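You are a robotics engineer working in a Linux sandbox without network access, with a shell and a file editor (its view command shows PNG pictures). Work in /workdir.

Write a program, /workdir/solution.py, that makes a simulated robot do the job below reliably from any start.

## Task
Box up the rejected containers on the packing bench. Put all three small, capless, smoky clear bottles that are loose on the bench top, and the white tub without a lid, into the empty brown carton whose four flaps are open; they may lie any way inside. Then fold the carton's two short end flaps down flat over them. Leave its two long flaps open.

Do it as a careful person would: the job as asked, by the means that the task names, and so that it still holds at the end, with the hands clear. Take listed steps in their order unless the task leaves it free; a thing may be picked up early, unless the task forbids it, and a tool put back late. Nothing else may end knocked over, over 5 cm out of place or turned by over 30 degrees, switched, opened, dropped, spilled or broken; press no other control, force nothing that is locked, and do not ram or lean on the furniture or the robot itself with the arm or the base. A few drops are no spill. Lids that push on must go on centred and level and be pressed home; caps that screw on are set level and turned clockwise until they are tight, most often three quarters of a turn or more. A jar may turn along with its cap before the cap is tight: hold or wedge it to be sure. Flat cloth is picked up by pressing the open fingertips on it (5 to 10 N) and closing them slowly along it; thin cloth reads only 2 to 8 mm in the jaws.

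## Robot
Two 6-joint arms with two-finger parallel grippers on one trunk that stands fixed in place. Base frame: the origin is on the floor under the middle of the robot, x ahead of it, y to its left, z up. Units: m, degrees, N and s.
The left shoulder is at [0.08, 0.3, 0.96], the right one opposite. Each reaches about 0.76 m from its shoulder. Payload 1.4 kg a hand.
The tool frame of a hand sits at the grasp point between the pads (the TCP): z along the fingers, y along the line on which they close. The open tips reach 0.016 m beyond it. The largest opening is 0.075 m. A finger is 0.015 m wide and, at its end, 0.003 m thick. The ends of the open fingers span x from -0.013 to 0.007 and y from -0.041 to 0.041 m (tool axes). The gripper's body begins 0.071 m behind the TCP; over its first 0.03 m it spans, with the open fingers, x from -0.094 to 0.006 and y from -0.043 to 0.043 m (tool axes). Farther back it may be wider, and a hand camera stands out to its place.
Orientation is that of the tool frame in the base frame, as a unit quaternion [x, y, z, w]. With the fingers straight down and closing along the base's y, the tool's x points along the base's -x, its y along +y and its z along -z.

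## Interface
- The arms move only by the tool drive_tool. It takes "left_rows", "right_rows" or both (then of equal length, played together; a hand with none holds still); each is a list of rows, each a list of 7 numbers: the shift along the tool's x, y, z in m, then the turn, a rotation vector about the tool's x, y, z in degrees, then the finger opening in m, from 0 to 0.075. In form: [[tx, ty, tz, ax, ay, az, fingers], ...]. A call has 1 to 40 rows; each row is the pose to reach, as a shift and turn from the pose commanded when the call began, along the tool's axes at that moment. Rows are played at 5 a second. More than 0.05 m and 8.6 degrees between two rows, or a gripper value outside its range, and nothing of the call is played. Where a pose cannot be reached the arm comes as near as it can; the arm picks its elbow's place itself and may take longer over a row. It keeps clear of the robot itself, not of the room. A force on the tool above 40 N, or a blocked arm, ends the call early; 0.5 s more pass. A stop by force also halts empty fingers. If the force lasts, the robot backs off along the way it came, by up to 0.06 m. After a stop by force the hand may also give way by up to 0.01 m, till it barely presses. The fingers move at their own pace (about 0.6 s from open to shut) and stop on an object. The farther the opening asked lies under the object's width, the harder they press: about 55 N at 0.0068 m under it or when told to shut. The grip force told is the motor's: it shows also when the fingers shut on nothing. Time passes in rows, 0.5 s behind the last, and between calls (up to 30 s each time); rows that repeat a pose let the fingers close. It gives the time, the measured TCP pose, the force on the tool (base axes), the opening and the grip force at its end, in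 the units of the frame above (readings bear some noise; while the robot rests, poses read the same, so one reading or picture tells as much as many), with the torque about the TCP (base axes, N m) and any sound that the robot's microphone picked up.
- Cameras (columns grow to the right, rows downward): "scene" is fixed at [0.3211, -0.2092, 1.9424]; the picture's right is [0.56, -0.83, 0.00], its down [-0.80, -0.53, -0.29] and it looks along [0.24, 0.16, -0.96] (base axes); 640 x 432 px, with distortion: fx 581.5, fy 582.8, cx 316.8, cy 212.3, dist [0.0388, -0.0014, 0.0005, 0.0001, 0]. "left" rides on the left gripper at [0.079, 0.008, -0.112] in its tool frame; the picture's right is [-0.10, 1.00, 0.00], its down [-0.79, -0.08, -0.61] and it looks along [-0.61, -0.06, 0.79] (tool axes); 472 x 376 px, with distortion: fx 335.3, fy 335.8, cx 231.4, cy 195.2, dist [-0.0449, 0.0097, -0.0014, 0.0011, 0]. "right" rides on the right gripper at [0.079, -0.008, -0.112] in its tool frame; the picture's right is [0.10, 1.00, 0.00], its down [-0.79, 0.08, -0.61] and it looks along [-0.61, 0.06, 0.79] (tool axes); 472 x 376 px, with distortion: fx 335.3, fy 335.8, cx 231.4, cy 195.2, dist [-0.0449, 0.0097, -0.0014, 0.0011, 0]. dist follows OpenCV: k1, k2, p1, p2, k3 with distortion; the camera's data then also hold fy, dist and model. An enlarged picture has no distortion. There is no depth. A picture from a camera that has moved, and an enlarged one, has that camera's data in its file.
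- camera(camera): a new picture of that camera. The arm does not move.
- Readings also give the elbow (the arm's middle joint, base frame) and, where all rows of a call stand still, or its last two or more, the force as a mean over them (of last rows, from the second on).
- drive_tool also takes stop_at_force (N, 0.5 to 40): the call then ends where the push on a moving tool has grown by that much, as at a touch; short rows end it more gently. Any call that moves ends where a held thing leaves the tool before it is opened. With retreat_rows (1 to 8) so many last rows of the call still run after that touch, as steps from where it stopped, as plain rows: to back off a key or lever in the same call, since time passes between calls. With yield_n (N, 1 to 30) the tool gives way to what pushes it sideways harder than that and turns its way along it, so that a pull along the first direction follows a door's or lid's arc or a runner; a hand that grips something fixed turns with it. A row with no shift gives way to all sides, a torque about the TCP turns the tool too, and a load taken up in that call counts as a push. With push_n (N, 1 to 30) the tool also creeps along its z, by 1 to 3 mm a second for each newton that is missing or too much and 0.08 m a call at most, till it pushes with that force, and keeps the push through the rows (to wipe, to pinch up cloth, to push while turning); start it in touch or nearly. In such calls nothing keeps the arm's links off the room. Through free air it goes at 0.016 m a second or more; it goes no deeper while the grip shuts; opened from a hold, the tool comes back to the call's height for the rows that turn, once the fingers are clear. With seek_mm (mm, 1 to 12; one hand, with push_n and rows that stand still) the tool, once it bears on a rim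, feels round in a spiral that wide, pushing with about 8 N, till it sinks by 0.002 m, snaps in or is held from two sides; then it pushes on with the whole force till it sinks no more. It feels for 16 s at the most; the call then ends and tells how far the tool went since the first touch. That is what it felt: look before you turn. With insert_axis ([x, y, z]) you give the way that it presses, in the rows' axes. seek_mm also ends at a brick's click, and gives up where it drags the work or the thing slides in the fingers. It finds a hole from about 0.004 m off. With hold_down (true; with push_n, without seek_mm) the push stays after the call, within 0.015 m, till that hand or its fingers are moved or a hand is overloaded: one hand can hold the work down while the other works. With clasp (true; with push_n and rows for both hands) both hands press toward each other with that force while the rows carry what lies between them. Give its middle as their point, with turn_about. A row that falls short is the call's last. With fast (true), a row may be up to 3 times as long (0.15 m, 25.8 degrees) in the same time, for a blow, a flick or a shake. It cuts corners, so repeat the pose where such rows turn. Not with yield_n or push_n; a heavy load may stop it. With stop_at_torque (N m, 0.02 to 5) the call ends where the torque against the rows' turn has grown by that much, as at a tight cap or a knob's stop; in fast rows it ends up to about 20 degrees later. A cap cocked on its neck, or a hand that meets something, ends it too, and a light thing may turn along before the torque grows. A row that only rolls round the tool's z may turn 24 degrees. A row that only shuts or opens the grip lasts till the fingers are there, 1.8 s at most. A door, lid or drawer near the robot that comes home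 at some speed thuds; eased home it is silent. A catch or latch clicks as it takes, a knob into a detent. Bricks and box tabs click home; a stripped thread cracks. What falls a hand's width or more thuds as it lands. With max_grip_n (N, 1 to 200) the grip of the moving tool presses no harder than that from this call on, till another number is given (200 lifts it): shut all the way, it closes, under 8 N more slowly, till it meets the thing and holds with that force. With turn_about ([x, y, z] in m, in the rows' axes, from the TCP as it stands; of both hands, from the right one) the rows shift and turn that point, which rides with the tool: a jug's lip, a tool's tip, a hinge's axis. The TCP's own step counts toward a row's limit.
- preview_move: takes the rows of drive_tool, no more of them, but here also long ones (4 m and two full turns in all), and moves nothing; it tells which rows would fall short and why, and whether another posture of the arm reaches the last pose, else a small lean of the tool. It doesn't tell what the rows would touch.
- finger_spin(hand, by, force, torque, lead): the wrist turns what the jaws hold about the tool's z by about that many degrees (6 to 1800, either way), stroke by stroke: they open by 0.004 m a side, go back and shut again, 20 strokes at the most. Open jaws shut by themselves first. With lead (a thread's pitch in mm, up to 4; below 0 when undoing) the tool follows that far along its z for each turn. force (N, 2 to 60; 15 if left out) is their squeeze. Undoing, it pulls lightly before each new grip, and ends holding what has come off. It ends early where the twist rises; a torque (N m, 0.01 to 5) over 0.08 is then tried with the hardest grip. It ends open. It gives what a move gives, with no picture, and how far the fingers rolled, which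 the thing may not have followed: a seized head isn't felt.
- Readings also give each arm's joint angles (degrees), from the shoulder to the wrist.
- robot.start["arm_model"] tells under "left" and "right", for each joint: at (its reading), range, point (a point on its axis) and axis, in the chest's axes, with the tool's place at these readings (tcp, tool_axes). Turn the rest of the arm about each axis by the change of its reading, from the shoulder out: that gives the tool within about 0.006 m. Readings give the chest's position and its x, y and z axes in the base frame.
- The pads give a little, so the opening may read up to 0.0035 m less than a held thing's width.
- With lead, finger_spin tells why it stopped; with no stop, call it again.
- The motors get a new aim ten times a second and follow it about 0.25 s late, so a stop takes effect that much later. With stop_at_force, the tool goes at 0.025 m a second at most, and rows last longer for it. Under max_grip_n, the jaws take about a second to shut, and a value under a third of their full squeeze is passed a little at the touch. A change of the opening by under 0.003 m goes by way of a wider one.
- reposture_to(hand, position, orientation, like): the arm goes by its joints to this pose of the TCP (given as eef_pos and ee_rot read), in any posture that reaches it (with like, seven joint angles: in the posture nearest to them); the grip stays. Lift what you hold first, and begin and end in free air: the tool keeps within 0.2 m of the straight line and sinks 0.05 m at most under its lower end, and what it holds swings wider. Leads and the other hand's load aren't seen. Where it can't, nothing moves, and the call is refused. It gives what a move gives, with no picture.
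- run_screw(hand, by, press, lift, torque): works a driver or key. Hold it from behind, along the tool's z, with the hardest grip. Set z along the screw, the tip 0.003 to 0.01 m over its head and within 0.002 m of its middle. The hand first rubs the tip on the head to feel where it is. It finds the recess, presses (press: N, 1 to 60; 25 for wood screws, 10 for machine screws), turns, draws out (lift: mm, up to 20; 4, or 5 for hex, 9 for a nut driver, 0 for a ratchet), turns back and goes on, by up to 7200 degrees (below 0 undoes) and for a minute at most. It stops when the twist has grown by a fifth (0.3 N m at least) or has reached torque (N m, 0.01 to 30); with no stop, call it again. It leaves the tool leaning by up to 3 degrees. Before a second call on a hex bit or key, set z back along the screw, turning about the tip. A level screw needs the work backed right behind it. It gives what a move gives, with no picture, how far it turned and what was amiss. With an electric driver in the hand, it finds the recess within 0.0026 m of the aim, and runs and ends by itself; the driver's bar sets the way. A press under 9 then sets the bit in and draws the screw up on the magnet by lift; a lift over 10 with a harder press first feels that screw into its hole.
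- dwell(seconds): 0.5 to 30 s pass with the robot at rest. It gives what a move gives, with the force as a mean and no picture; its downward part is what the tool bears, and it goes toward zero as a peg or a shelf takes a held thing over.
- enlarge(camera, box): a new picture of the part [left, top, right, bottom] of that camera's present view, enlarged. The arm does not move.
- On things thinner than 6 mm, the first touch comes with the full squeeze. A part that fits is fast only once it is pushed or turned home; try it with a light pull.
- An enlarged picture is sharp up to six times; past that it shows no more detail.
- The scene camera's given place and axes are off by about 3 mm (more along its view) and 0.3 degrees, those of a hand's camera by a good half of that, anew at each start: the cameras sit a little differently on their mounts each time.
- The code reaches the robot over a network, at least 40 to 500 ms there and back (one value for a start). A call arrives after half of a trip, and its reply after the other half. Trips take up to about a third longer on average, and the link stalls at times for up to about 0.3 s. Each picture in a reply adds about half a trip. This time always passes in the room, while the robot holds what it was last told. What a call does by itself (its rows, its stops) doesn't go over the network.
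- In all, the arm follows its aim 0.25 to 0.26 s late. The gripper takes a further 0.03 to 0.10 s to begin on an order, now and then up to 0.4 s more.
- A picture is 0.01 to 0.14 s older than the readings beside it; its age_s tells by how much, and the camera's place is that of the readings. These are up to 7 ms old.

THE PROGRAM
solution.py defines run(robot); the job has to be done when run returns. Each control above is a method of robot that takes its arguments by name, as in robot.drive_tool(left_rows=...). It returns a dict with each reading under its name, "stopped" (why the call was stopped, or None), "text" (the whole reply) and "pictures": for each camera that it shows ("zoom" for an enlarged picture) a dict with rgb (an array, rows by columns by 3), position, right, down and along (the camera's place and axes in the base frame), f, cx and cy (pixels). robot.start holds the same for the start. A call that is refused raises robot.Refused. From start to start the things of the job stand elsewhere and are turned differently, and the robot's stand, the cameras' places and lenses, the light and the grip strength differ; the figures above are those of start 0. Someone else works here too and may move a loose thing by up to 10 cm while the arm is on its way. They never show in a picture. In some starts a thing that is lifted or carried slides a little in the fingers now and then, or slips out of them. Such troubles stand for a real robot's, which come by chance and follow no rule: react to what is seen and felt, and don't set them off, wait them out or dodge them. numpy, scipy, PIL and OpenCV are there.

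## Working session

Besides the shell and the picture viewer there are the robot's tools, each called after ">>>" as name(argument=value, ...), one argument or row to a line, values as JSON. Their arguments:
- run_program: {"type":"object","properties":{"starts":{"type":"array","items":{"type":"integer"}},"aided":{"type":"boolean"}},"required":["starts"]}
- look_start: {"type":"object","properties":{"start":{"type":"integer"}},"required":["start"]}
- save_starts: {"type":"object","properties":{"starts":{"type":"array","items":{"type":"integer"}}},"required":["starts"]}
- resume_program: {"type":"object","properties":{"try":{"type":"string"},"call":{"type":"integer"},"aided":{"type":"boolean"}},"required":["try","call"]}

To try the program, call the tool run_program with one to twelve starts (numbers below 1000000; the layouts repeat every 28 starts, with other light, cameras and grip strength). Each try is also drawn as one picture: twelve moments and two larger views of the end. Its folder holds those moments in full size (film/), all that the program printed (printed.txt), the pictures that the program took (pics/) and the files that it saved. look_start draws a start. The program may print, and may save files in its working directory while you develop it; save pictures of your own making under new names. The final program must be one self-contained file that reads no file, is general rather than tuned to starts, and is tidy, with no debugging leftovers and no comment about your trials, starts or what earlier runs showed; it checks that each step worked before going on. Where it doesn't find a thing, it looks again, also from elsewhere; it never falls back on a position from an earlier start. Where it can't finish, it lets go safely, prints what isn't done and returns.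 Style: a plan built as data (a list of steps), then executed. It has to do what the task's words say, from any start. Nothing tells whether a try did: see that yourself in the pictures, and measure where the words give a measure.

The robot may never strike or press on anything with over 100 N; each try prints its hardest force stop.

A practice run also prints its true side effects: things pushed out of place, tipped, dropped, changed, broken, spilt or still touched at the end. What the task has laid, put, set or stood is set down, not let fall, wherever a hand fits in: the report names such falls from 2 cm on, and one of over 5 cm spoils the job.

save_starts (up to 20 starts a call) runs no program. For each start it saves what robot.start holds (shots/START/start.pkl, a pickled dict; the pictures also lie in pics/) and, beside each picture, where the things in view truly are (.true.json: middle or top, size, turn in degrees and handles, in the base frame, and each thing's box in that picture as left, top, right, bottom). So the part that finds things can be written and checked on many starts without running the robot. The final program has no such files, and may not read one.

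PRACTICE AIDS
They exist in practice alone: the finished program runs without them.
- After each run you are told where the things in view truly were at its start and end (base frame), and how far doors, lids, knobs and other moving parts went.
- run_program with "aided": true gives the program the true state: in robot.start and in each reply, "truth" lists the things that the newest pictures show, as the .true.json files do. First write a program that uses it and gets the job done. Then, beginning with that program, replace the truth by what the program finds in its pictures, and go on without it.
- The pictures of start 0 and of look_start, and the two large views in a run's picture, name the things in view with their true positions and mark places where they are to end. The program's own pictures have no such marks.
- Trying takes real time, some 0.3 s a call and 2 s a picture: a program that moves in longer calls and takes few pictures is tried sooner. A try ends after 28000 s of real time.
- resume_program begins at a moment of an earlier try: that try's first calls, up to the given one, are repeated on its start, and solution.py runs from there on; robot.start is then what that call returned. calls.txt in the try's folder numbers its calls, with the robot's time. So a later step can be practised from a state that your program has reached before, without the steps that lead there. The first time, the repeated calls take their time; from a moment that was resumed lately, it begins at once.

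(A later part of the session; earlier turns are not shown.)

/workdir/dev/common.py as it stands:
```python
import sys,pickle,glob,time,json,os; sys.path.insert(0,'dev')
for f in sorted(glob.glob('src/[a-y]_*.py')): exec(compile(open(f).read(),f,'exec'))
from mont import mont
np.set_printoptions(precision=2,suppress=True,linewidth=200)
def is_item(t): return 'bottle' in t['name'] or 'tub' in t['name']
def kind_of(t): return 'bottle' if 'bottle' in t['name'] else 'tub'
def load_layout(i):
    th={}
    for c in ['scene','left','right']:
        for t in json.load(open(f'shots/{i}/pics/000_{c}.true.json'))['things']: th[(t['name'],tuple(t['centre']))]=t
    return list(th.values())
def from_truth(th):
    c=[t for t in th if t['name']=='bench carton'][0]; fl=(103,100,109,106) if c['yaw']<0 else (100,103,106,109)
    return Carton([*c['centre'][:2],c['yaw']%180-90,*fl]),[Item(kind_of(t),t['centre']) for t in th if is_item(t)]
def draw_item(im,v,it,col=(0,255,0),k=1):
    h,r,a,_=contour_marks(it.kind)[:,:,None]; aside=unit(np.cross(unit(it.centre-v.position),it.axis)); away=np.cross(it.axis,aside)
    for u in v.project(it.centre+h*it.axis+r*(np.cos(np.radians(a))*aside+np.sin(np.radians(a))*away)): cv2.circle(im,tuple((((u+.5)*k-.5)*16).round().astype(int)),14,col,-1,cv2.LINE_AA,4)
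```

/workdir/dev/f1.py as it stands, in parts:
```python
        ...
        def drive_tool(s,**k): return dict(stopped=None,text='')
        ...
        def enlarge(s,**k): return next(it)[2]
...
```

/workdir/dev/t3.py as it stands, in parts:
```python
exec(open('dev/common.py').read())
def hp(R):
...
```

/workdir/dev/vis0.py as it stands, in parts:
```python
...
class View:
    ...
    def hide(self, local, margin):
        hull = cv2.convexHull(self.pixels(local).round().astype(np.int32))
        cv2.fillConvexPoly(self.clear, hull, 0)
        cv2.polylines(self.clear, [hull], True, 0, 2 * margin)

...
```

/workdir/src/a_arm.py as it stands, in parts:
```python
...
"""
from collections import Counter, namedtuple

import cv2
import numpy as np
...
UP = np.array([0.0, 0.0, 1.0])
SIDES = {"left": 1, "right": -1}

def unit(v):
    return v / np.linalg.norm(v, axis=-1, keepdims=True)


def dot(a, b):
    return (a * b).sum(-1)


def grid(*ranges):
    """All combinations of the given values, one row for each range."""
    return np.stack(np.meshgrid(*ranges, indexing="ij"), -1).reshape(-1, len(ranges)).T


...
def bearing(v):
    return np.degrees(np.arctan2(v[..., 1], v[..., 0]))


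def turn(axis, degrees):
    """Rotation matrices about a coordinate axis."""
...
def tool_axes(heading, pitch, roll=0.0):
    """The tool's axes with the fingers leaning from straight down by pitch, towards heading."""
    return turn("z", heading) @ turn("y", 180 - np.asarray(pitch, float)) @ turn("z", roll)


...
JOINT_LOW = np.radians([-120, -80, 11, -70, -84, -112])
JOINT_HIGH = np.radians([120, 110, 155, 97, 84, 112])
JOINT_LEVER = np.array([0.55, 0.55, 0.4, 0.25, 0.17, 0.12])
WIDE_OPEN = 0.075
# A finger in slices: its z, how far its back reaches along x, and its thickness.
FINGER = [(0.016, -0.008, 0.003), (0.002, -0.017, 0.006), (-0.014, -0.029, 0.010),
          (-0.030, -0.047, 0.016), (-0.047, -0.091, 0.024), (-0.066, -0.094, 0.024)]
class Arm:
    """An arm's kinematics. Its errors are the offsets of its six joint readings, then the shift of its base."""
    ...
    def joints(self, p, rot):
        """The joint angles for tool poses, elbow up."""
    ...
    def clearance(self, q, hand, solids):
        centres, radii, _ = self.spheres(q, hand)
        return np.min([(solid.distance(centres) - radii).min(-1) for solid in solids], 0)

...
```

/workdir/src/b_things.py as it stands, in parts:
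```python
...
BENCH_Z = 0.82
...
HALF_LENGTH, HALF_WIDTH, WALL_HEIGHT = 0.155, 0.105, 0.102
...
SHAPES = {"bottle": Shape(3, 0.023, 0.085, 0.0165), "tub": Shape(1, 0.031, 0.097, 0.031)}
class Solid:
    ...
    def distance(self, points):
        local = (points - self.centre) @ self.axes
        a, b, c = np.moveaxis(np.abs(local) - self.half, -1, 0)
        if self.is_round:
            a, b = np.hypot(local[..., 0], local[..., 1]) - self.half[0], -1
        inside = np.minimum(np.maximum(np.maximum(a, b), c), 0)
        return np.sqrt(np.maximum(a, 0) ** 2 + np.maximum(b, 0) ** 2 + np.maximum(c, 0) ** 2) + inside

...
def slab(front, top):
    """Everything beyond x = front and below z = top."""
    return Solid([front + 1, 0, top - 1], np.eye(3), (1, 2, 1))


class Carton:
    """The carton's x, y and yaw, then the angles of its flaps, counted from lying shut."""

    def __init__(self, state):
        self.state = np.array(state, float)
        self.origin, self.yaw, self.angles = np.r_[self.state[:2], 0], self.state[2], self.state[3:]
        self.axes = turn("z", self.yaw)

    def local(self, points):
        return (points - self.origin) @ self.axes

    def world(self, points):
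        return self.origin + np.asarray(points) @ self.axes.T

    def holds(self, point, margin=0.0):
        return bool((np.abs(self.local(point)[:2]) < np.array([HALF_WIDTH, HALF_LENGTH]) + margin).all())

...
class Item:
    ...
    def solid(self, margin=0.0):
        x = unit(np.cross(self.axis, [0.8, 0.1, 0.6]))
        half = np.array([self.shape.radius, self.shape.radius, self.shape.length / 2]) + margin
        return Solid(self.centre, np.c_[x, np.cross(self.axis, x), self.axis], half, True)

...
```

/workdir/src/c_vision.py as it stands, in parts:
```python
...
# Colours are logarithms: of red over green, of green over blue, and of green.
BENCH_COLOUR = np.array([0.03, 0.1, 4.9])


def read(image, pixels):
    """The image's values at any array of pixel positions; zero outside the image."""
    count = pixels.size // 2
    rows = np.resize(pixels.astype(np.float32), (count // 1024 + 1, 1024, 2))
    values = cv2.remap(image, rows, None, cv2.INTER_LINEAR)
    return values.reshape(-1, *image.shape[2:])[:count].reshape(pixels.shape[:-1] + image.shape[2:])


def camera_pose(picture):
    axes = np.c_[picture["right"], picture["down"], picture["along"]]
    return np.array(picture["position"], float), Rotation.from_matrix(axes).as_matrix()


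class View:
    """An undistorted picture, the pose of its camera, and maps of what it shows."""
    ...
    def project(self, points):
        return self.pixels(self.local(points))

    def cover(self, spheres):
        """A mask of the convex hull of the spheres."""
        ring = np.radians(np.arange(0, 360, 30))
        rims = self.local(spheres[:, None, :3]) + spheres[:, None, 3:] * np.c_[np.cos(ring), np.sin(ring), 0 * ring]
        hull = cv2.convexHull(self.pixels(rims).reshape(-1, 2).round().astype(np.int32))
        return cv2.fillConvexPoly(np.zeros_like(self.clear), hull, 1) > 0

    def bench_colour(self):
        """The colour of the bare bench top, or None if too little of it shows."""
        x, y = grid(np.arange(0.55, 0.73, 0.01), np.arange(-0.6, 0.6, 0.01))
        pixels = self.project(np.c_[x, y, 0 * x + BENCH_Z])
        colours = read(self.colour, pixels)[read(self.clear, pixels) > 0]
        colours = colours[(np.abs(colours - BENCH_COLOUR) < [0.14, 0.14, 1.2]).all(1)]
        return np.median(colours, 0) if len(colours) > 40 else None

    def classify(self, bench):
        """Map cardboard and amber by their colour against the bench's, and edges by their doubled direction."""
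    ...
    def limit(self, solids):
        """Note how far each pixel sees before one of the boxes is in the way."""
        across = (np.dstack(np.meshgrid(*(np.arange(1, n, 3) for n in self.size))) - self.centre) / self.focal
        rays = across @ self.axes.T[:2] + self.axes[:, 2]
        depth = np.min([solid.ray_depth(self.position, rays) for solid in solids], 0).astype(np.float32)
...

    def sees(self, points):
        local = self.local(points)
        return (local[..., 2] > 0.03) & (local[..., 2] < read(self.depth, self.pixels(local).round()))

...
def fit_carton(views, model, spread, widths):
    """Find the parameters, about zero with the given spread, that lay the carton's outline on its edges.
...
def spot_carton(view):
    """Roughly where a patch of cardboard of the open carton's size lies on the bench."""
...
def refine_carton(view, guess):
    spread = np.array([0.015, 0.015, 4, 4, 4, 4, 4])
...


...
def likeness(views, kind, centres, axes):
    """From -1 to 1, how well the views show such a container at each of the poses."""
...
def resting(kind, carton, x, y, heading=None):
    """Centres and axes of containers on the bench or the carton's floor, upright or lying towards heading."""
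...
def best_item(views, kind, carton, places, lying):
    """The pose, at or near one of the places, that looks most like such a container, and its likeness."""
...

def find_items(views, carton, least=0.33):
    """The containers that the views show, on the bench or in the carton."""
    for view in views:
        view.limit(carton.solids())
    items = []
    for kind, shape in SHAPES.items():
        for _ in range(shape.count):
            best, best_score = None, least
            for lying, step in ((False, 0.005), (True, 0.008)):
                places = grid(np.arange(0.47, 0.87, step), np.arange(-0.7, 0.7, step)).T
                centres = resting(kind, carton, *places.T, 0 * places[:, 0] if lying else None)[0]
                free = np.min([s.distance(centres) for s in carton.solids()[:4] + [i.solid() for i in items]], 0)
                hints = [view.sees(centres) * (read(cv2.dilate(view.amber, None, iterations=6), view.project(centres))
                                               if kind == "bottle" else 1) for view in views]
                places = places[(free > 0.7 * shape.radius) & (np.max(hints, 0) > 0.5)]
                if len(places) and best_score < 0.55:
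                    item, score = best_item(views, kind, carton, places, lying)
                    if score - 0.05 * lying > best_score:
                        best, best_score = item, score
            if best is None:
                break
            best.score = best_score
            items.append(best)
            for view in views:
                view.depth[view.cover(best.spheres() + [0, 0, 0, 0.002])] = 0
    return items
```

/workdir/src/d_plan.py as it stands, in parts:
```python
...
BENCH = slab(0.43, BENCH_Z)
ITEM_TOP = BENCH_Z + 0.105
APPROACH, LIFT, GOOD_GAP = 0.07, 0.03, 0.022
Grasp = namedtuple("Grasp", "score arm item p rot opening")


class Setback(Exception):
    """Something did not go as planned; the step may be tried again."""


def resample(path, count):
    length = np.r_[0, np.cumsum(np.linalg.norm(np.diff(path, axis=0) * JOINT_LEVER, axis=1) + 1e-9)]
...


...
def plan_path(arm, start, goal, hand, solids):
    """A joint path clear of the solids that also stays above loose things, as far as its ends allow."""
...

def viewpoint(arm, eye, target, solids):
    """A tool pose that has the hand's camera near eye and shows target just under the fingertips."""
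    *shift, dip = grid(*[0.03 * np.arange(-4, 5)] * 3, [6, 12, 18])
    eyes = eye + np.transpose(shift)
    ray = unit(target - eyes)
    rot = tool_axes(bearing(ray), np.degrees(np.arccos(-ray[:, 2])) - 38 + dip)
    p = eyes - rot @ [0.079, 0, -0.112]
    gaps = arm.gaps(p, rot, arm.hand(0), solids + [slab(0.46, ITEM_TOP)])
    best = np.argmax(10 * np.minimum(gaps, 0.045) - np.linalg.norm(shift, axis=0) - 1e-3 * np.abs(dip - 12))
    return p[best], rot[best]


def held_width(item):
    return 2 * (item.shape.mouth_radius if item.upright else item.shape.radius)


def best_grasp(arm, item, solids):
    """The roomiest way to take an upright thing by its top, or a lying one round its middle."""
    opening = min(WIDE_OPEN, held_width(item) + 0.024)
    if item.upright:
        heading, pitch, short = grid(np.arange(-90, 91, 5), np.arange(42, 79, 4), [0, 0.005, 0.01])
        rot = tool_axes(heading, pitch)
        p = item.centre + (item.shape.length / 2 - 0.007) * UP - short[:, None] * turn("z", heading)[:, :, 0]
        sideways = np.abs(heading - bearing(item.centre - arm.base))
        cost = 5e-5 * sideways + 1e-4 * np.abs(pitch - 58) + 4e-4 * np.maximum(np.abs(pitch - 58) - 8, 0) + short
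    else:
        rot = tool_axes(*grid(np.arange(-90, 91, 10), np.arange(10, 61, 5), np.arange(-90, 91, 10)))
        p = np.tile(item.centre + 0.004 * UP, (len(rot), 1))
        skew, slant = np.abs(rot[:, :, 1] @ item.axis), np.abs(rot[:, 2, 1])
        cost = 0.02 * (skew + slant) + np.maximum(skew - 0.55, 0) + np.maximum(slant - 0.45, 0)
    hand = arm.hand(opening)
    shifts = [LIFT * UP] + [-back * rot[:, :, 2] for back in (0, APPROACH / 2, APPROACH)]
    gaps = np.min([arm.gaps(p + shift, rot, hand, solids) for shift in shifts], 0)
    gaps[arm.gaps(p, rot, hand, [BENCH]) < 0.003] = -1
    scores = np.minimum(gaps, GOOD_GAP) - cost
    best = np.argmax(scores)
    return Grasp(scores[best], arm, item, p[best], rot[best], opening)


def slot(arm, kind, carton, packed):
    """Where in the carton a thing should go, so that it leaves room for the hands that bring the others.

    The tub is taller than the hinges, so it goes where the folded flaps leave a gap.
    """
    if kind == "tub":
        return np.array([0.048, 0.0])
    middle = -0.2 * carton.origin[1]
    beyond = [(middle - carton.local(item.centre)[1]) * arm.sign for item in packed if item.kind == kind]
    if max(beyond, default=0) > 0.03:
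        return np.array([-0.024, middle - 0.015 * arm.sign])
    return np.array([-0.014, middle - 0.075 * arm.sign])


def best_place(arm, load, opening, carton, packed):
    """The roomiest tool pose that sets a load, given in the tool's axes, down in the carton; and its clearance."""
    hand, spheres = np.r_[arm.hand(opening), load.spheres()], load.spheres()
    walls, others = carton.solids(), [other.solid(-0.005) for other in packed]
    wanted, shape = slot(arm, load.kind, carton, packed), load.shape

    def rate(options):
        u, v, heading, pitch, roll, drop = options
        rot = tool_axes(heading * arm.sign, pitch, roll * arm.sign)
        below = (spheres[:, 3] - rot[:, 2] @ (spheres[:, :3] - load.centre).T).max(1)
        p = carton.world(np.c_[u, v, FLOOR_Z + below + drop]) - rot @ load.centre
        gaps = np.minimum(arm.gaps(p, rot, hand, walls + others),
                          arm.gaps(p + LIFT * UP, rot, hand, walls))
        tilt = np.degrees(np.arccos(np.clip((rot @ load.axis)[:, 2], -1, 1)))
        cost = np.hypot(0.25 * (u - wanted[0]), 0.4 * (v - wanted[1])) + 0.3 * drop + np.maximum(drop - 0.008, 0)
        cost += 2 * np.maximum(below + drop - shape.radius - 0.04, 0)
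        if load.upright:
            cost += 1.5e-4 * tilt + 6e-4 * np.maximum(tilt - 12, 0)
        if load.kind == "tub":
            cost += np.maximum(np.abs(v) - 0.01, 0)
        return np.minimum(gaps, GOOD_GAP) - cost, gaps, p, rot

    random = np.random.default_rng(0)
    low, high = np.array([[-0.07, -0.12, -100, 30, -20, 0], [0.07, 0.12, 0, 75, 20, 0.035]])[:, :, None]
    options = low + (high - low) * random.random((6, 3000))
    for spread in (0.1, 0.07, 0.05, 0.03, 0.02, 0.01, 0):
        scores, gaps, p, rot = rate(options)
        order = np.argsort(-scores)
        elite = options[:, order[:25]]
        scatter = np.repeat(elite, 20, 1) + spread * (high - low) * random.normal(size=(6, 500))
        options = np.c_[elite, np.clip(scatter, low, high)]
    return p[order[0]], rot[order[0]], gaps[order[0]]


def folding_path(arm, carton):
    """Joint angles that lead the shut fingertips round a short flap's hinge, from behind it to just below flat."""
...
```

```bash
cd /workdir; cat > src/e_robot.py <<'EOF'


# ---------------------------------------------------------------- the robot

JOINT_PLAY = np.radians([0.18, 0.55, 0.5, 0.42, 0.36, 0.31])
# How far off these may be: the joint readings, the arm's base, and the turn and place of the camera on its mount.
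ERROR_SPREAD = np.r_[np.radians([0.6, 0.6, 0.6, 1.8, 1.8, 1.8]), 0.007, 0.005, 0.003, [0.004] * 3, [0.002] * 3]
MAX_ROWS, GRIP_FORCE, BRISK, GENTLE = 40, 15, 0.022, 0.01


class Hand:
    """One side of the robot: what it was last told and last read, and the errors of its arm and camera."""

    def __init__(self, side, start):
        self.side, self.nominal, self.arm = side, Arm(side), Arm(side)
        self.errors, self.opening, self.aim = np.zeros(len(ERROR_SPREAD)), WIDE_OPEN, None
        self.q = self.width = self.load = None
        self.note(start)
        (p, rot), (position, axes) = self.nominal.pose(self.q), camera_pose(start["pictures"][side])
        self.mount = (position - p) @ rot, rot.T @ axes

    def note(self, reply):
        rot = Rotation.from_quat(reply[self.side + "_ee_rot"]).as_matrix()
        self.q = self.nominal.joints(np.array(reply[self.side + "_eef_pos"]), rot)
        self.width = reply[self.side + "_opening"]

    def correct(self, errors):
        self.errors, self.arm = errors, Arm(self.side, errors[:9])

    def pose(self):
        return self.arm.pose(self.q)

    def camera(self, q, errors):
        p, rot = Arm(self.side, errors[:9]).pose(q)
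        twist = Rotation.from_rotvec(errors[9:12]).as_matrix()
        return p + rot @ (self.mount[0] + errors[12:]), rot @ twist @ self.mount[1]

    def body(self):
        """The spheres of the hand and of what it holds."""
        if self.load is None:
            return self.arm.hand(self.opening)
        return np.r_[self.arm.hand(self.width), self.load.spheres()]

    def commands(self, path, step):
        """Joint commands, one for each row, that run ahead of the path by the joints' play and ease in and out."""
        path = resample(np.vstack([self.q, path]), 300)
        drag, leading = np.clip((self.aim - self.q) / JOINT_PLAY, -1, 1), [self.aim]
        for before, q in zip(path, path[1:]):
            drag = np.clip(drag + (q - before) / np.radians(0.1), -1, 1)
            leading.append(q + drag * JOINT_PLAY)
        p, rot = self.nominal.pose(np.array(leading))
        turns = Rotation.from_matrix(np.swapaxes(rot[:-1], 1, 2) @ rot[1:]).magnitude()
        effort = np.r_[0, np.cumsum(np.maximum(np.linalg.norm(np.diff(p, axis=0), axis=1), 0.2 * turns) + 1e-9)]
        rows = np.arange(1, int(effort[-1] / step) + 4)
        speed = np.minimum(np.minimum(rows, rows[::-1]), 3)
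        marks = effort[-1] * np.cumsum(speed) / speed.sum()
        return np.stack([np.interp(marks, effort, joint) for joint in np.transpose(leading)], -1)

    def rows(self, commands):
        (p, rot), (start_p, start_rot) = self.nominal.pose(commands), self.nominal.pose(self.aim)
        turns = Rotation.from_matrix(start_rot.T @ rot).as_rotvec(degrees=True)
        return np.c_[(p - start_p) @ start_rot, turns, np.full(len(p), self.opening)].tolist()


class Rig:
    """Moves the hands and takes pictures."""

    def __init__(self, robot):
        self.robot = robot
        self.hands = {side: Hand(side, robot.start) for side in SIDES}
        self.bench = dict.fromkeys(["scene", *SIDES], BENCH_COLOUR)
        picture = robot.start["pictures"]["scene"]
        self.overview = View(picture, *camera_pose(picture))

    def note(self, reply):
        for hand in self.hands.values():
            hand.note(reply)

    def anchor(self, hand):
        """If it is not known what the arm was last told, tell it to stay where it is."""
        if hand.aim is None:
            hand.aim, (p, rot) = hand.q, hand.nominal.pose(hand.q)
            self.note(self.robot.reposture_to(hand=hand.side, position=p.tolist(),
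                                              orientation=Rotation.from_matrix(rot).as_quat().tolist()))

    def send(self, commands):
        count = max(map(len, commands.values()))
        for first in range(0, count, MAX_ROWS):
            index = np.arange(first, min(first + MAX_ROWS, count))
            part = {hand: q.take(index, 0, mode="clip") for hand, q in commands.items()}
            reply = self.robot.drive_tool(max_grip_n=GRIP_FORCE,
                                          **{hand.side + "_rows": hand.rows(q) for hand, q in part.items()})
            self.note(reply)
            behind = max(np.abs((hand.q - q[-1]) * JOINT_LEVER).max() for hand, q in part.items())
            failure = reply["stopped"] or behind > 0.025 and "the arm was held back"
            for hand, q in part.items():
                hand.aim = None if failure else q[-1]
            if failure:
                raise Setback(f"a move ended early: {failure}")

    def follow(self, paths, step=BRISK):
        for hand in paths:
            self.anchor(hand)
        self.send({hand: hand.commands(path, step) for hand, path in paths.items()})

    def slide(self, hand, rot, *points):
        """Move the TCP gently along straight lines through the points."""
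        corners = [hand.pose()[0], *points]
        line = np.vstack([np.linspace(a, b, 6)[1:] for a, b in zip(corners, corners[1:])])
        self.follow({hand: np.clip(hand.arm.joints(line, rot), JOINT_LOW, JOINT_HIGH)}, GENTLE)

    def set_fingers(self, hand, opening):
        self.anchor(hand)
        hand.opening = opening
        self.send({hand: hand.aim[None]})

    def classified(self, camera, view):
        bench = view.bench_colour()
        if bench is not None:
            self.bench[camera] = bench
        view.classify(self.bench[camera])
        return view

    def hand_view(self, hand):
        picture = self.robot.camera(camera=hand.side)["pictures"][hand.side]
        view, (p, rot) = View(picture, *hand.camera(hand.q, hand.errors)), hand.pose()
        for sign in (-1, 1):
            finger = np.array([(x, sign * (hand.width / 2 + y), z) for z, back, thick in FINGER
                               for x in (0.006, back) for y in (0, thick)])
            view.clear[view.cover(np.c_[p + finger @ rot.T, np.full(len(finger), 0.0015)])] = 0
        view.clear[-75:] = 0  # the gripper's body
        return self.classified(hand.side, view)

    def scene_view(self, points):
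        """The scene camera's view of the points, enlarged, or of all it sees if they lie outside its picture."""
        pixels, size = self.overview.project(points.reshape(-1, 3)), np.array(self.overview.size)
        low, high = np.maximum(pixels.min(0) - 12, 0), np.minimum(pixels.max(0) + 12, size - 1)
        if (high - low).min() < 40:
            low, high = 0 * size, size - 1
        picture = self.robot.enlarge(camera="scene", box=[int(edge) for edge in (*low, *high)])["pictures"]["zoom"]
        view = View(picture, *camera_pose(picture))
        for hand in self.hands.values():
            spheres = np.column_stack(hand.arm.spheres(hand.q, hand.body())[:2]) + [0, 0, 0, 0.008]
            for link in (spheres[:-8], spheres[-8:]):
                view.clear[view.cover(link)] = 0
        return self.classified("scene", view)
EOF
cat > src/f_job.py <<'EOF'


# ---------------------------------------------------------------- the job

TOTAL = sum(shape.count for shape in SHAPES.values())
# Places for the left hand's camera, in the carton's axes; those for the right hand are their mirror images.
SIGHTING_PLACES = [(-0.40, 0.08, 1.15), (-0.22, 0.22, 1.22), (-0.33, 0.30, 1.03), (-0.15, 0.42, 1.12),
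                   (-0.02, 0.45, 1.04)]
# Such places for a search, each with the point to look at.
LOOKOUTS = [((-0.18, 0.42, 1.10), (0.0, 0.22, 0.86)), ((-0.30, 0.35, 1.12), (0.0, 0.48, 0.86)),
            ((-0.12, 0.14, 1.26), (0.0, -0.02, 0.86))]


class Job:
    """What is known of the bench, and the steps of the job. A step raises Setback unless it has worked."""

    def __init__(self, robot):
        self.rig = Rig(robot)
        self.hands = list(self.rig.hands.values())
        self.carton, self.loose, self.packed, self.taken_from = None, [], [], None

    def obstacles(self, without=None):
        solids = [item.solid() for item in self.loose if item is not without]
        solids += [item.solid(-0.005) for item in self.packed]
        return solids + (self.carton.solids() if self.carton else [])

    def path_to(self, hand, q):
        return plan_path(hand.arm, hand.q, q, hand.body(), self.obstacles() + [BENCH, EQUIPMENT])

    def travel(self, hand, p, rot):
        self.rig.follow({hand: self.path_to(hand, hand.arm.joints(p, rot))})

    def rise(self, hand, most):
        """Lift the hand straight up, as far as there is room."""
        p, rot = hand.pose()
        points = p + np.linspace(0, most, 8)[:, None] * UP
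        gaps = hand.arm.gaps(points, rot, hand.body(), self.obstacles() + [BENCH])
        free = np.cumprod(gaps[1:] > min(gaps[0] - 0.003, 0.008)).sum()
        if free:
            self.rig.slide(hand, rot, points[free])

    def park(self):
        """Take the hands back from the bench, out of the scene camera's way."""
        goals = {hand: hand.nominal.joints(np.array([0.27, 0.4 * hand.arm.sign, 1.0]), tool_axes(0, 25))
                 for hand in self.hands}
        paths = {hand: self.path_to(hand, q) for hand, q in goals.items() if np.abs(hand.q - q).max() > 0.05}
        if paths:
            self.rig.follow(paths)

    def look_from(self, hand, eye, target):
        mirror, hand.opening = np.array([1, hand.arm.sign, 1]), 0.0
        eye, target = self.carton.world([eye * mirror, target * mirror])
        self.travel(hand, *viewpoint(hand.arm, eye, target, self.obstacles()))
        return self.rig.hand_view(hand)

    def follow_carton(self):
        """Check where the carton stands; returns the view of it and whether it has moved."""
        for guess in (self.carton, None):
            guess = guess or spot_carton(self.rig.scene_view(bench_part(-0.5, 0.5)))
            view = self.rig.scene_view(guess.corners())
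            carton, support = refine_carton(view, guess)
            if support > 0.5:
                moved = not self.carton or np.abs(carton.corners() - self.carton.corners()).max() > 0.007
                if moved:
                    self.packed = [item.moved(carton.origin - self.carton.origin) for item in self.packed]
                    self.carton = carton
                return view, moved
        raise Setback("the open carton is not in sight")

    def find_carton(self):
        self.park()
        self.follow_carton()

    def calibrate(self, hand):
        """Find the errors of an arm and its camera from views of the carton."""
        hand.correct(0 * ERROR_SPREAD)
        views, postures = zip(*[(self.look_from(hand, eye, (0, 0, 0.92)), hand.q) for eye in SIGHTING_PLACES])

        def model(params):
            corners = Carton(self.carton.state + np.r_[0, 0, 0, params[:4]]).corners()
            cameras = [hand.camera(q, params[4:]) for q in postures]
            return [(corners - position) @ axes for position, axes in cameras]

        self.park()
        if self.follow_carton()[1]:
            raise Setback("the carton was moved while the hand looked at it")
        params, support = fit_carton(views, model, np.r_[[1.5] * 4, ERROR_SPREAD], (25, 16, 10, 6, 4, 2.5, 1.5, 1.2))
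        if support.mean() < 0.4:
            raise Setback(f"the {hand.side} camera does not show the carton as expected")
        hand.correct(params[4:])
        self.carton = Carton(self.carton.state + np.r_[0, 0, 0, params[:4]])

    def file(self, found):
        """Sort what was found into loose and packed, and keep such known things as are out of sight now."""
        def merge(known, seen):
            known.sort(key=lambda item: -min([np.linalg.norm(item.centre - o.centre) for o in seen], default=1))
            for item in known:
                if missing(found)[item.kind] and missing(seen)[item.kind] > missing(known)[item.kind]:
                    seen.append(item)
                    found.append(item)
            return seen

        outside = [item for item in found if not self.carton.holds(item.centre)]
        self.packed = merge(self.packed, [item for item in found if item not in outside])
        self.loose = merge(self.loose, outside)

    def survey(self):
        """Find the containers with the scene camera, and look for any that are missing with the hands' cameras."""
        self.park()
        views, y = [self.follow_carton()[0]], self.carton.origin[1]
        views += [self.rig.scene_view(bench_part(y + 0.14 * sign, 0.6 * sign)) for sign in SIDES.values()]
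        self.file(find_items(views, self.carton, []))
        for eye, target in LOOKOUTS:
            for hand in self.hands:
                if missing(self.loose + self.packed):
                    view = self.look_from(hand, eye, target)
                    self.park()
                    self.file(find_items([view], self.carton, self.loose + self.packed))

    def choose_grasp(self):
        """The easiest grasp; a bottle bound for the carton's middle waits for those that have to pass over it."""
        options = []
        for item in self.loose:
            solids = self.obstacles(item) + [slab(max(EQUIPMENT_X, item.centre[0] + 0.06), EQUIPMENT_TOP)]
            for hand in self.hands:
                beside = self.carton.local(item.centre)[1] * hand.arm.sign
                if beside > -HALF_LENGTH:
                    options.append((hand, best_grasp(hand.arm, item, solids)))
        options = [(hand, grasp) for hand, grasp in options if grasp.score > -0.02]
        if not options:
            raise Setback("no further container is in sight and within reach")
        contested = len({hand for hand, grasp in options if grasp.item.kind == "bottle"}) > 1
        return max(options, key=lambda option: option[1].score - 0.02 * (
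            contested and option[1].item.kind == "bottle" and far_end_taken(option[0].arm, self.carton, self.packed)))

    def pick(self, hand, grasp):
        """Approach in stages, aiming anew at each, then grip and lift."""
        item, offset, ahead = grasp.item, grasp.p - grasp.item.centre, grasp.rot[:, 2]
        hand.opening = grasp.opening
        self.travel(hand, grasp.p - APPROACH * ahead, grasp.rot)
        for back in (APPROACH, APPROACH / 2, 0):
            item = sight(self.rig.hand_view(hand), item, self.carton)
            if back:
                self.rig.slide(hand, grasp.rot, *[item.centre + offset - d * ahead for d in (back, back - APPROACH / 2)])
        p, rot = hand.pose()
        self.rig.set_fingers(hand, 0.0)
        self.loose.remove(grasp.item)
        self.taken_from, hand.load = (p, rot), item.moved(-p @ rot, rot.T)
        hand.load.centre[1] = 0
        self.check_grip(hand)
        self.rig.slide(hand, grasp.rot, p + LIFT * UP)
        self.check_grip(hand)

    def check_grip(self, hand):
        if hand.width < 0.02:
            kind, hand.load = hand.load.kind, None
            raise Setback(f"the {kind} is not in the {hand.side} hand")

    def release(self, hand):
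        """Open the fingers, and return the thing that they held."""
        item, hand.load = hand.load.moved(*hand.pose()), None
        self.rig.set_fingers(hand, min(hand.width + RELEASE_GAP, WIDE_OPEN))
        return item

    def place(self, hand):
        """Carry the load towards the carton, check that it still stands there, and set the load down in it."""
        def way_in():
            p, rot = best_place(hand.arm, hand.load, min(hand.width + RELEASE_GAP, WIDE_OPEN), self.carton, self.packed)
            return p, rot, self.path_to(hand, hand.arm.joints(p + LIFT * UP, rot))

        p, rot, path = way_in()
        top = np.argmax(hand.arm.pose(path)[0][:, 2])
        self.rig.follow({hand: path[:top + 1]})
        self.check_grip(hand)
        if self.follow_carton()[1]:
            top, (p, rot, path) = 0, way_in()
        self.rig.follow({hand: path[top:]}, 1.5 * GENTLE)
        self.rig.slide(hand, rot, p)
        self.check_grip(hand)
        self.packed.append(self.release(hand))
        self.rise(hand, LIFT)

    def pack(self, count):
        """See to it that so many containers are in the carton."""
        if len(self.packed) < count:
            hand, grasp = self.choose_grasp()
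            self.pick(hand, grasp)
            self.place(hand)
            self.survey()
        if len(self.packed) < count:
            raise Setback("the container is not in the carton")

    def fold(self):
        """Lead both short flaps round their hinges with the shut fingertips, and check that they stay down."""
        arcs = {hand: folding_path(hand.arm, self.carton) for hand in self.hands}
        for hand in self.hands:
            hand.opening = 0.0
        self.rig.follow({hand: self.path_to(hand, arc[0]) for hand, arc in arcs.items()})
        self.rig.follow(arcs, GENTLE)
        self.carton = Carton(np.r_[self.carton.state[:3], 5, 5, self.carton.angles[2:]])
        self.rig.follow({hand: arc[:len(arc) // 2:-1] for hand, arc in arcs.items()}, GENTLE)
        self.park()
        views = [self.rig.scene_view(self.carton.corners())]
        for hand in self.hands:
            views.append(self.look_from(hand, SIGHTING_PLACES[1], (0, 0, 0.92)))
            self.park()

    def recover(self):
        """Put back whatever a hand still holds, and withdraw the hands."""
        for hand in self.hands:
            if hand.load is not None and hand.width > 0.02:
                p, rot = self.taken_from
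                self.rise(hand, LIFT)
                self.travel(hand, p + LIFT * UP, rot)
                self.rig.slide(hand, rot, p)
                self.release(hand)
            hand.load = None
            if hand.pose()[0][0] > 0.35:
                self.rise(hand, 0.07)
        self.loose = []
        self.park()


Step = namedtuple("Step", "name action tries")


def build_plan(job):
    plan = [Step("find the carton", job.find_carton, 2)]
    plan += [Step(f"calibrate the {hand.side} arm", partial(job.calibrate, hand), 3) for hand in job.hands]
    plan += [Step("find the containers", job.survey, 2)]
    plan += [Step(f"pack container {n} of {TOTAL}", partial(job.pack, n), 6) for n in range(1, TOTAL + 1)]
    return plan + [Step("fold the short flaps", job.fold, 3)]


def carry_out(job, step, refused):
    """Try a step until it has worked; after a setback the hands let go and withdraw."""
    for attempt in range(step.tries):
        try:
            if attempt and step.name.startswith("pack"):
                job.survey()
            step.action()
            return True
        except (Setback, refused) as setback:
            print(f"{step.name}: {setback}")
        for _ in range(3):
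            try:
                job.recover()
                break
            except (Setback, refused) as setback:
                print(f"withdrawing: {setback}")
    return False


def run(robot):
    job = Job(robot)
    plan = build_plan(job)
    for index, step in enumerate(plan):
        if not carry_out(job, step, robot.Refused):
            print("Not done:", "; ".join(step.name for step in plan[index:]))
            return
    print("The containers are in the carton and its short flaps are down.")
EOF
python3 - <<'EOF'
s=open('src/a_arm.py').read()
s=s.replace("from collections import Counter, namedtuple\n","from collections import Counter, namedtuple\nfrom functools import partial\n")
open('src/a_arm.py','w').write(s)

s=open('src/b_things.py').read()
s+='''

def missing(items):
    """How many of each kind there are besides these."""
    return Counter({kind: shape.count for kind, shape in SHAPES.items()}) - Counter(item.kind for item in items)
'''
s=s.replace('''class Carton:''','''def bench_part(right, left):
    """The corners of the space between two values of y in which loose things may stand."""
    return grid([0.46, 0.84], [right, left], [BENCH_Z, BENCH_Z + 0.1]).T


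class Carton:''')
open('src/b_things.py','w').write(s)

s=open('src/a_arm.py').read()
s=s.replace('''def unit(v):''','''class Setback(Exception):
    """Something did not go as planned; the step may be tried again."""


def unit(v):''')
open('src/a_arm.py','w').write(s)

s=open('src/c_vision.py').read()
a=s.index('def find_items(')
s=s[:a]+'''def find_items(views, carton, known):
    """The known containers and the further ones that the views show, on the bench or in the carton."""
    items = list(known)
    for view in views:
        view.limit(carton.solids())
        for item in known:
            view.hide(item)
    for kind in missing(known).elements():
        shape, best, best_score = SHAPES[kind], None, LEAST_LIKENESS[kind]
        for lying, step in ((False, 0.005), (True, 0.008)):
            places = grid(np.arange(0.47, 0.87, step), np.arange(-0.7, 0.7, step)).T
            centres = resting(kind, carton, *places.T, 0 * places[:, 0] if lying else None)[0]
            free = np.min([s.distance(centres) for s in carton.solids()[:4] + [i.solid() for i in items]], 0)
            hints = [view.sees(centres) * (read(cv2.dilate(view.amber, None, iterations=6), view.project(centres))
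                                           if kind == "bottle" else 1) for view in views]
            places = places[(free > 0.7 * shape.radius) & (np.max(hints, 0) > 0.5)]
            if len(places) and best_score < 0.55:
                item, score = best_item(views, kind, carton, places, lying)
                score -= lying * LYING_HANDICAP[kind]
                if score > best_score:
                    best, best_score = item, score
        if best is not None:
            items.append(best)
            for view in views:
                view.hide(best)
    return items


def sight(view, item, carton):
    """The container where a view from close by shows it, about where it is expected."""
    view.limit(carton.solids())
    ray = unit(item.centre - view.position)
    aside = unit(np.cross(ray, UP))
    axes, best = np.array([aside, np.cross(aside, ray), ray]), np.zeros(3)
    for step, counts in ((0.0015, (12, 8, 0)), (0.0006, (3, 3, 7))):
        shifts = best + grid(*[np.arange(-count, count + 1) for count in counts]).T * [step, step, 0.002]
        scores = likeness([view], item.kind, item.centre + shifts @ axes, np.tile(item.axis, (len(shifts), 1)))
        best = shifts[np.argmax(scores - 200 * dot(shifts, shifts))]
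    if scores.max() < 0.33:
        raise Setback(f"the {item.kind} is no longer where it was")
    return item.moved(best @ axes)
'''
s=s.replace('''    def sees(self, points):''','''    def hide(self, item):
        self.depth[self.cover(item.spheres() + [0, 0, 0, 0.002])] = 0

    def sees(self, points):''')
s=s.replace('''BENCH_COLOUR = np.array([0.03, 0.1, 4.9])
''','''BENCH_COLOUR = np.array([0.03, 0.1, 4.9])
LEAST_LIKENESS = {"bottle": 0.35, "tub": 0.4}
LYING_HANDICAP = {"bottle": 0.05, "tub": 0.15}
''')
open('src/c_vision.py','w').write(s)

s=open('src/d_plan.py').read()
s=s.replace('''class Setback(Exception):
    """Something did not go as planned; the step may be tried again."""


''','')
s=s.replace('''ITEM_TOP = BENCH_Z + 0.105
APPROACH, LIFT, GOOD_GAP = 0.07, 0.03, 0.022
Grasp = namedtuple("Grasp", "score arm item p rot opening")''','''ITEM_TOP, EQUIPMENT_X, EQUIPMENT_TOP = BENCH_Z + 0.105, 0.76, 0.935
EQUIPMENT = slab(0.88, 1.3)
APPROACH, LIFT, GOOD_GAP, RELEASE_GAP = 0.07, 0.03, 0.022, 0.018
Grasp = namedtuple("Grasp", "score item p rot opening")''')
s=s.replace("Grasp(scores[best], arm, item,","Grasp(scores[best], item,")
a=s.index('def slot('); b=s.index('def best_place(')
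s=s[:a]+'''def middle_slot(carton):
    """How far along the carton its middle bottle goes: towards where the hands reach best."""
    return -0.2 * carton.origin[1]


def far_end_taken(arm, carton, packed):
    return any((middle_slot(carton) - carton.local(item.centre)[1]) * arm.sign > 0.03 for item in packed)


def slot(arm, kind, carton, packed):
    """Where in the carton a thing should go, so that it leaves room for the hands that bring the others.

    The tub is taller than the hinges, so it goes where the folded flaps leave a gap.
    """
    if kind == "tub":
        return 0.048, 0.0
    if far_end_taken(arm, carton, packed):
        return -0.024, middle_slot(carton) - 0.015 * arm.sign
    return -0.014, middle_slot(carton) - 0.075 * arm.sign


'''+s[b:]
s=s.replace('''in the carton; and its clearance."""''','''in the carton."""''')
s=s.replace("return np.minimum(gaps, GOOD_GAP) - cost, gaps, p, rot","return np.minimum(gaps, GOOD_GAP) - cost, p, rot").replace("scores, gaps, p, rot = rate(options)","scores, p, rot = rate(options)").replace("return p[order[0]], rot[order[0]], gaps[order[0]]","return p[order[0]], rot[order[0]]")
open('src/d_plan.py','w').write(s)
EOF
cat > dev/t9.py <<'EOF'
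exec(open('dev/common.py').read())
for i in (0,3,13,16,24):
  C,loose=from_truth(load_layout(i))
  for s in SIDES:
    a=Arm(s); m=np.array([1,a.sign,1]); out=''
    for eye,t in [(e,(0,0,.92)) for e in SIGHTING_PLACES]+LOOKOUTS:
        eye,t=C.world([eye*m,t*m]); p,R=viewpoint(a,eye,t,C.solids()); e=p+R@[0.079,0,-0.112]
        out+=' | %d %d %s'%(1e3*np.linalg.norm(e-eye),1e3*a.gaps(p[None],R[None],a.hand(0),C.solids()+[slab(0.46,ITEM_TOP)])[0],np.degrees(a.joints(p,R))[[0,1,3,4]].round().astype(int).tolist())
    print(i,s[0],out.replace(', ',','))
EOF
python3 dev/t9.py
```

```text
0 l  | 30 127 [-61,24,90,30] | 67 73 [-35,27,90,-2] | 0 88 [-32,-18,39,-5] | 0 117 [-4,22,93,-34] | 42 64 [4,44,97,-52] | 0 82 [-6,23,87,-13] | 0 136 [-3,-1,83,13] | 192 45 [-33,27,87,-6]
0 r  | 0 139 [32,-10,82,-9] | 67 72 [5,17,93,21] | 0 88 [-18,-10,63,44] | 103 60 [-16,25,94,44] | 161 36 [-15,41,94,55] | 42 64 [-21,38,97,26] | 0 112 [-28,21,84,4] | 192 47 [6,16,91,20]
3 l  | 0 139 [-40,-11,84,16] | 60 67 [-8,17,93,-19] | 0 88 [15,-21,60,-40] | 73 78 [18,23,96,-40] | 137 46 [18,31,94,-46] | 29 87 [21,27,97,-22] | 0 131 [30,9,80,-3] | 192 46 [-8,10,87,-19]
3 r  | 0 139 [60,21,95,-25] | 67 61 [34,28,95,4] | 0 88 [27,-20,41,12] | 30 126 [3,17,93,36] | 67 64 [-5,38,94,53] | 0 82 [5,25,89,15] | 0 131 [-1,0,81,-10] | 192 75 [29,25,96,10]
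13 l  | 0 139 [-42,14,86,17] | 84 74 [-19,30,96,-9] | 0 83 [-5,-7,44,-28] | 73 95 [6,29,92,-39] | 137 61 [7,43,88,-50] | 42 64 [8,38,89,-22] | 0 109 [13,20,83,5] | 207 52 [-14,33,95,-18]
13 r  | 0 139 [42,14,86,-17] | 84 74 [19,30,96,9] | 0 83 [5,-7,44,28] | 73 99 [-6,29,92,39] | 137 61 [-7,43,88,50] | 42 64 [-8,38,89,22] | 0 109 [-13,20,83,-5] | 207 52 [14,33,95,18]
16 l  | 30 131 [-67,30,95,31] | 67 72 [-42,29,91,1] | 0 92 [-41,-17,39,0] | 0 121 [-11,19,89,-33] | 30 85 [-3,40,96,-48] | 0 83 [-13,21,85,-12] | 0 144 [-11,-3,84,14] | 192 46 [-40,28,87,-3]
16 r  | 0 143 [30,-20,85,-10] | 60 65 [-1,14,96,23] | 0 92 [-30,-15,74,47] | 103 63 [-24,17,95,39] | 152 41 [-21,32,97,45] | 42 66 [-29,29,95,27] | 0 136 [-38,15,82,7] | 192 46 [-2,7,91,23]
24 l  | 0 143 [-30,2,80,6] | 84 83 [-9,27,95,-20] | 0 78 [10,3,59,-42] | 123 68 [10,34,93,-43] | 192 6 [6,61,93,-58] | 73 77 [13,46,95,-27] | 0 109 [20,42,96,-2] | 0 -1000 [-21,52,127,0]
24 r  | 30 141 [51,26,95,-23] | 67 73 [28,35,94,3] | 0 92 [25,-14,38,7] | 0 123 [-2,27,94,40] | 51 62 [-5,50,96,51] | 0 82 [1,30,90,14] | 0 125 [-2,4,83,-12] | 192 44 [25,35,93,8]
```

```bash
cd /workdir; python3 - <<'EOF'
s=open('src/d_plan.py').read()
a=s.index('def viewpoint('); b=s.index('def held_width(')
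s=s[:a]+'''def viewpoint(arm, eye, target, solids):
    """A tool pose that has the hand's camera near eye and shows target just under the fingertips."""
    changes = np.random.default_rng(0).normal(size=(8000, 5)) * np.linspace(0, 0.15, 8000)[:, None]
    eyes, dip, roll = eye + changes[:, :3], np.clip(40 * changes[:, 3], -6, 6), 150 * changes[:, 4]
    ray = unit(target - eyes)
    rot = tool_axes(bearing(ray), np.degrees(np.arccos(-ray[:, 2])), roll) @ turn("y", 26 - dip)
    p = eyes - rot @ CAMERA_PLACE
    usable = arm.gaps(p, rot, arm.hand(0), solids + [slab(0.46, ITEM_TOP)]) > 0.045
    if not usable.any():
        raise Setback(f"the {arm.side} hand has no place to look from")
    best = np.argmin(np.where(usable, np.linalg.norm(changes, axis=1), 1))
    return p[best], rot[best]


'''+s[b:]
open('src/d_plan.py','w').write(s)
s=open('src/a_arm.py').read()
s=s.replace("WIDE_OPEN = 0.075\n","WIDE_OPEN = 0.075\nCAMERA_PLACE = np.array([0.079, 0, -0.112])\n")
open('src/a_arm.py','w').write(s)
s=open('src/f_job.py').read()
s=s.replace('''SIGHTING_PLACES = [(-0.40, 0.08, 1.15), (-0.22, 0.22, 1.22), (-0.33, 0.30, 1.03), (-0.15, 0.42, 1.12),
                   (-0.02, 0.45, 1.04)]''','''SIGHTING_PLACES = [(-0.38, 0.10, 1.12), (-0.25, 0.20, 1.18), (-0.33, 0.30, 1.02), (-0.18, 0.40, 1.10),
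                   (-0.08, 0.42, 1.02)]''')
s=s.replace("((-0.12, 0.14, 1.26), (0.0, -0.02, 0.86))","((-0.15, 0.14, 1.24), (0.0, -0.02, 0.86))").replace("((-0.18, 0.42, 1.10), (0.0, 0.22, 0.86))","((-0.20, 0.42, 1.08), (0.0, 0.22, 0.86))")
open('src/f_job.py','w').write(s)
EOF
time python3 dev/t9.py
cat > src/z_dbg.py <<'EOF'


# ================================================================ practice logging
import pickle, time, traceback
np.set_printoptions(precision=1, suppress=True, linewidth=220)
LOG, NOTES, TRUTH, CLOCK = [], [], {}, [0]
def say(*a): NOTES.append('%6.1f ' % CLOCK[0] + ' '.join(map(str, a)))
def hp(R):
    z = R[:, 2]; return '%d/%d' % (round(float(bearing(z))), round(np.degrees(np.arccos(-z[2]))))
def truth_items():
    return [t for t in TRUTH.get('last', []) if 'bottle' in t['name'] or 'tub' in t['name']]
def versus(item):
    c = [t for t in truth_items() if item.kind in t['name']]
    s = '%s%s%s' % (item.kind[0], '' if item.upright else '~', (item.centre[:2] * 1e3).round().astype(int).tolist())
    if not c: return s
    t = min(c, key=lambda t: np.linalg.norm(item.centre - t['centre']))
    return s + 'e%s' % ((item.centre - t['centre']) * 1e3).round().astype(int).tolist() + (' tilt%d' % t['tilt'] if t['tilt'] > 3 else '')
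class Spy:
    def __init__(self, robot): self.robot, self.start, self.Refused = robot, robot.start, robot.Refused
    def __getattr__(self, name):
        def call(**kw):
            try: r = getattr(self.robot, name)(**kw)
            except self.Refused as e: say('REFUSED', name, e); raise
            CLOCK[0] = r.get('t', CLOCK[0])
            if r.get('truth') and r.get('pictures'): TRUTH['last'] = r['truth']
            extra = [l for l in r['text'].split('\n') if any(w in l for w in ('reach', 'sound', 'short', 'heard')) and 'flap' not in l]
            if r.get('stopped') or extra: say('STOP', name, r.get('stopped'), extra)
            return r
        return call
def wrap(cls, name, after):
    inner = getattr(cls, name)
    def outer(self, *a, **k):
        out = inner(self, *a, **k); after(self, out, *a, **k); return out
    setattr(cls, name, outer)
def wrapf(name, after):
    inner = globals()[name]
    def outer(*a, **k):
        t = time.process_time(); out = inner(*a, **k); after(out, *a, **k)
        if time.process_time() - t > 4: say('SLOW', name, round(time.process_time() - t, 1))
        return out
    globals()[name] = outer
_View = View.__init__
def _init(self, picture, position, axes): _View(self, picture, position, axes); self.picture = picture
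View.__init__ = _init
def keep(self, view, what):
    pic = dict(view.picture); pic['rgb'] = cv2.imencode('.png', np.asarray(pic['rgb']))[1]
    LOG.append(dict(t=CLOCK[0], cam=what.side if isinstance(what, Hand) else 'scene', step=TRUTH.get('step'), pic=pic, position=view.position, axes=view.axes,
                    clear=np.packbits(view.clear), bench=self.bench[what.side if isinstance(what, Hand) else 'scene'], truth=TRUTH.get('last'), carton=JOB[0].carton and JOB[0].carton.state,
                    q=what.q if isinstance(what, Hand) else None, width=what.width if isinstance(what, Hand) else None))
wrap(Rig, 'hand_view', keep); wrap(Rig, 'scene_view', keep)
def followed(self, out, paths, step=None):
    for hand, path in paths.items():
        e = (hand.pose()[0] - hand.arm.pose(path[-1])[0]) * 1e3
        TRUTH.setdefault('track', []).append((hand.side, hand.q, path[-1], hand.aim, hand.load is not None))
        if np.linalg.norm(e) > 4: say('  track', hand.side, e, np.degrees(hand.q - path[-1]))
wrap(Rig, 'follow', followed)
wrap(Rig, 'set_fingers', lambda self, out, hand, opening: say('  fingers', round(opening, 3), hand.width))
wrap(Job, 'calibrate', lambda self, out, hand: say('calib', np.degrees(hand.errors[:6]), hand.errors[6:9] * 1e3, np.degrees(hand.errors[9:12]), hand.errors[12:] * 1e3, self.carton.angles))
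def surveyed(self, out):
    c = [t for t in TRUTH.get('last', []) if t['name'] == 'bench carton']
    say('survey', 'carton', self.carton.origin[:2] * 1e3, round(self.carton.yaw, 1), 'e', c and (self.carton.origin - c[0]['centre'])[:2] * 1e3, 'loose', *map(versus, self.loose), 'packed', *map(versus, self.packed))
wrap(Job, 'survey', surveyed)
wrap(Job, 'choose_grasp', lambda self, out: say('grasp', out[0].side, versus(out[1].item), hp(out[1].rot), 'score %.0f' % (out[1].score * 1e3)))
wrap(Job, 'release', lambda self, out, hand: say('  released at', self.carton.local(out.centre) * 1e3, 'tilt %.0f' % np.degrees(np.arccos(out.axis[2])), hp(hand.pose()[1])))
wrap(Job, 'follow_carton', lambda self, out: out[1] and say('  carton now', self.carton.state * [1e3, 1e3, 1, 1, 1, 1, 1]))
wrapf('fit_carton', lambda out, views, *a: (len(views) > 1 or out[1][0] < 0.62) and say('  support', (out[1] * 100).round()))
wrapf('sight', lambda out, view, item, carton: say('  sight', (out.centre - item.centre) * 1e3, '%.2f' % likeness([view], out.kind, out.centre[None], out.axis[None])[0]))
wrapf('best_item', lambda out, views, kind, carton, places, lying: TRUTH.setdefault('scores', []).append('%s%s%.2f' % (kind[0], '~' * lying, out[1])))
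wrapf('find_items', lambda out, *a: say('  scores', *TRUTH.pop('scores', [])))
def planned(path, arm, start, goal, hand, solids):
    g = arm.clearance(path, hand, solids).min()
    if g < 0.01: say('  path gap %.0f' % (g * 1e3))
wrapf('plan_path', planned)
_carry_out, _Job, _print, JOB = carry_out, Job.__init__, print, []
def _job(self, robot): _Job(self, robot); JOB.append(self)
Job.__init__ = _job
def carry_out(job, step, refused):
    TRUTH['step'] = step.name
    return _carry_out(job, step, refused)
def print(*a): say('PRINT', *a); _print(*a)
_run = run
def run(robot):
    try: _run(Spy(robot))
    except Exception: say(traceback.format_exc()); _print(traceback.format_exc()[-600:])
    finally:
        say('flaps', [(t['name'][13:], t['now']) for t in TRUTH.get('last', []) if 'bench carton ' in t['name'] and 'now' in t])
        open('notes.txt', 'w').write('\n'.join(NOTES) + '\n'); pickle.dump(dict(log=LOG, track=TRUTH.get('track')), open('log.pkl', 'wb'))
EOF
cat > dev/build.sh <<'EOF'
cd /workdir; if [ "$1" = dbg ]; then cat src/[a-y]_*.py src/z_dbg.py $2 > solution.py; else cat src/[a-y]_*.py > solution.py; fi; python3 -c "import ast;ast.parse(open('solution.py').read())"; cat src/[a-y]_*.py | awk 'length>120{print NR": "length}'; cat src/[a-y]_*.py | wc -l
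EOF
sh dev/build.sh dbg
```

```text
0 l  | 0 110 [-57,22,85,26] | 26 59 [-37,33,97,2] | 0 88 [-32,-19,36,-5] | 0 97 [-7,12,79,-33] | 0 69 [-1,32,80,-48] | 0 70 [-5,16,77,-15] | 0 136 [-3,-1,83,13] | 187 70 [-29,25,96,-6]
0 r  | 0 110 [27,-12,71,-5] | 19 60 [9,19,96,14] | 0 88 [-18,-10,61,45] | 53 53 [-14,27,96,42] | 73 45 [-19,35,89,55] | 14 62 [-20,37,96,26] | 0 112 [-28,21,84,4] | 165 60 [17,15,94,5]
3 l  | 0 110 [-34,-14,73,12] | 7 68 [-13,15,97,-11] | 0 88 [16,-21,58,-42] | 35 70 [18,18,94,-43] | 53 59 [18,33,95,-50] | 0 70 [21,27,92,-24] | 0 131 [30,9,80,-3] | 149 63 [-14,12,95,-10]
3 r  | 0 110 [57,14,81,-24] | 23 61 [36,28,95,0] | 0 88 [27,-21,38,12] | 0 101 [5,15,84,35] | 0 69 [0,36,89,50] | 0 70 [4,18,79,17] | 0 131 [-1,0,81,-10] | 175 75 [38,20,95,-2]
13 l  | 0 110 [-38,10,73,14] | 34 64 [-22,33,96,-6] | 0 77 [-5,-8,41,-28] | 21 86 [6,35,96,-40] | 47 56 [7,52,95,-53] | 1 69 [7,44,97,-20] | 0 109 [13,20,83,5] | 195 46 [-12,33,97,-16]
13 r  | 0 110 [38,10,73,-14] | 36 56 [21,34,96,8] | 0 77 [5,-8,41,28] | 17 91 [-6,35,96,40] | 51 53 [-8,49,92,53] | 2 70 [-8,43,97,20] | 0 109 [-13,20,83,-5] | 202 55 [33,34,92,-6]
16 l  | 0 114 [-63,26,89,27] | 30 64 [-42,32,97,1] | 0 93 [-41,-18,35,0] | 0 101 [-15,10,76,-31] | 0 69 [-7,27,74,-47] | 0 73 [-12,13,75,-13] | 0 144 [-11,-3,84,14] | 187 70 [-37,24,95,-3]
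16 r  | 0 114 [23,-23,75,-5] | 11 68 [4,9,97,14] | 0 93 [-30,-15,72,49] | 60 59 [-26,18,96,46] | 73 45 [-28,29,94,55] | 6 71 [-28,30,97,25] | 0 136 [-38,15,82,7] | 127 45 [13,10,93,4]
24 l  | 0 114 [-26,0,70,2] | 39 65 [-12,29,95,-15] | 0 71 [10,2,56,-43] | 65 79 [13,38,96,-46] | 96 62 [15,42,91,-52] | 42 55 [12,49,96,-24] | 0 109 [20,42,96,-2] | 202 66 [-17,19,84,-9]
24 r  | 0 114 [50,24,85,-24] | 36 57 [31,35,95,-1] | 0 93 [25,-15,35,8] | 0 97 [3,18,81,33] | 0 69 [-4,39,85,49] | 0 70 [1,21,79,15] | 0 125 [-2,4,83,-12] | 200 55 [32,19,78,-1]
1019: 121
1136
real	0m9.398s
user	0m8.886s
sys	0m0.530s
```

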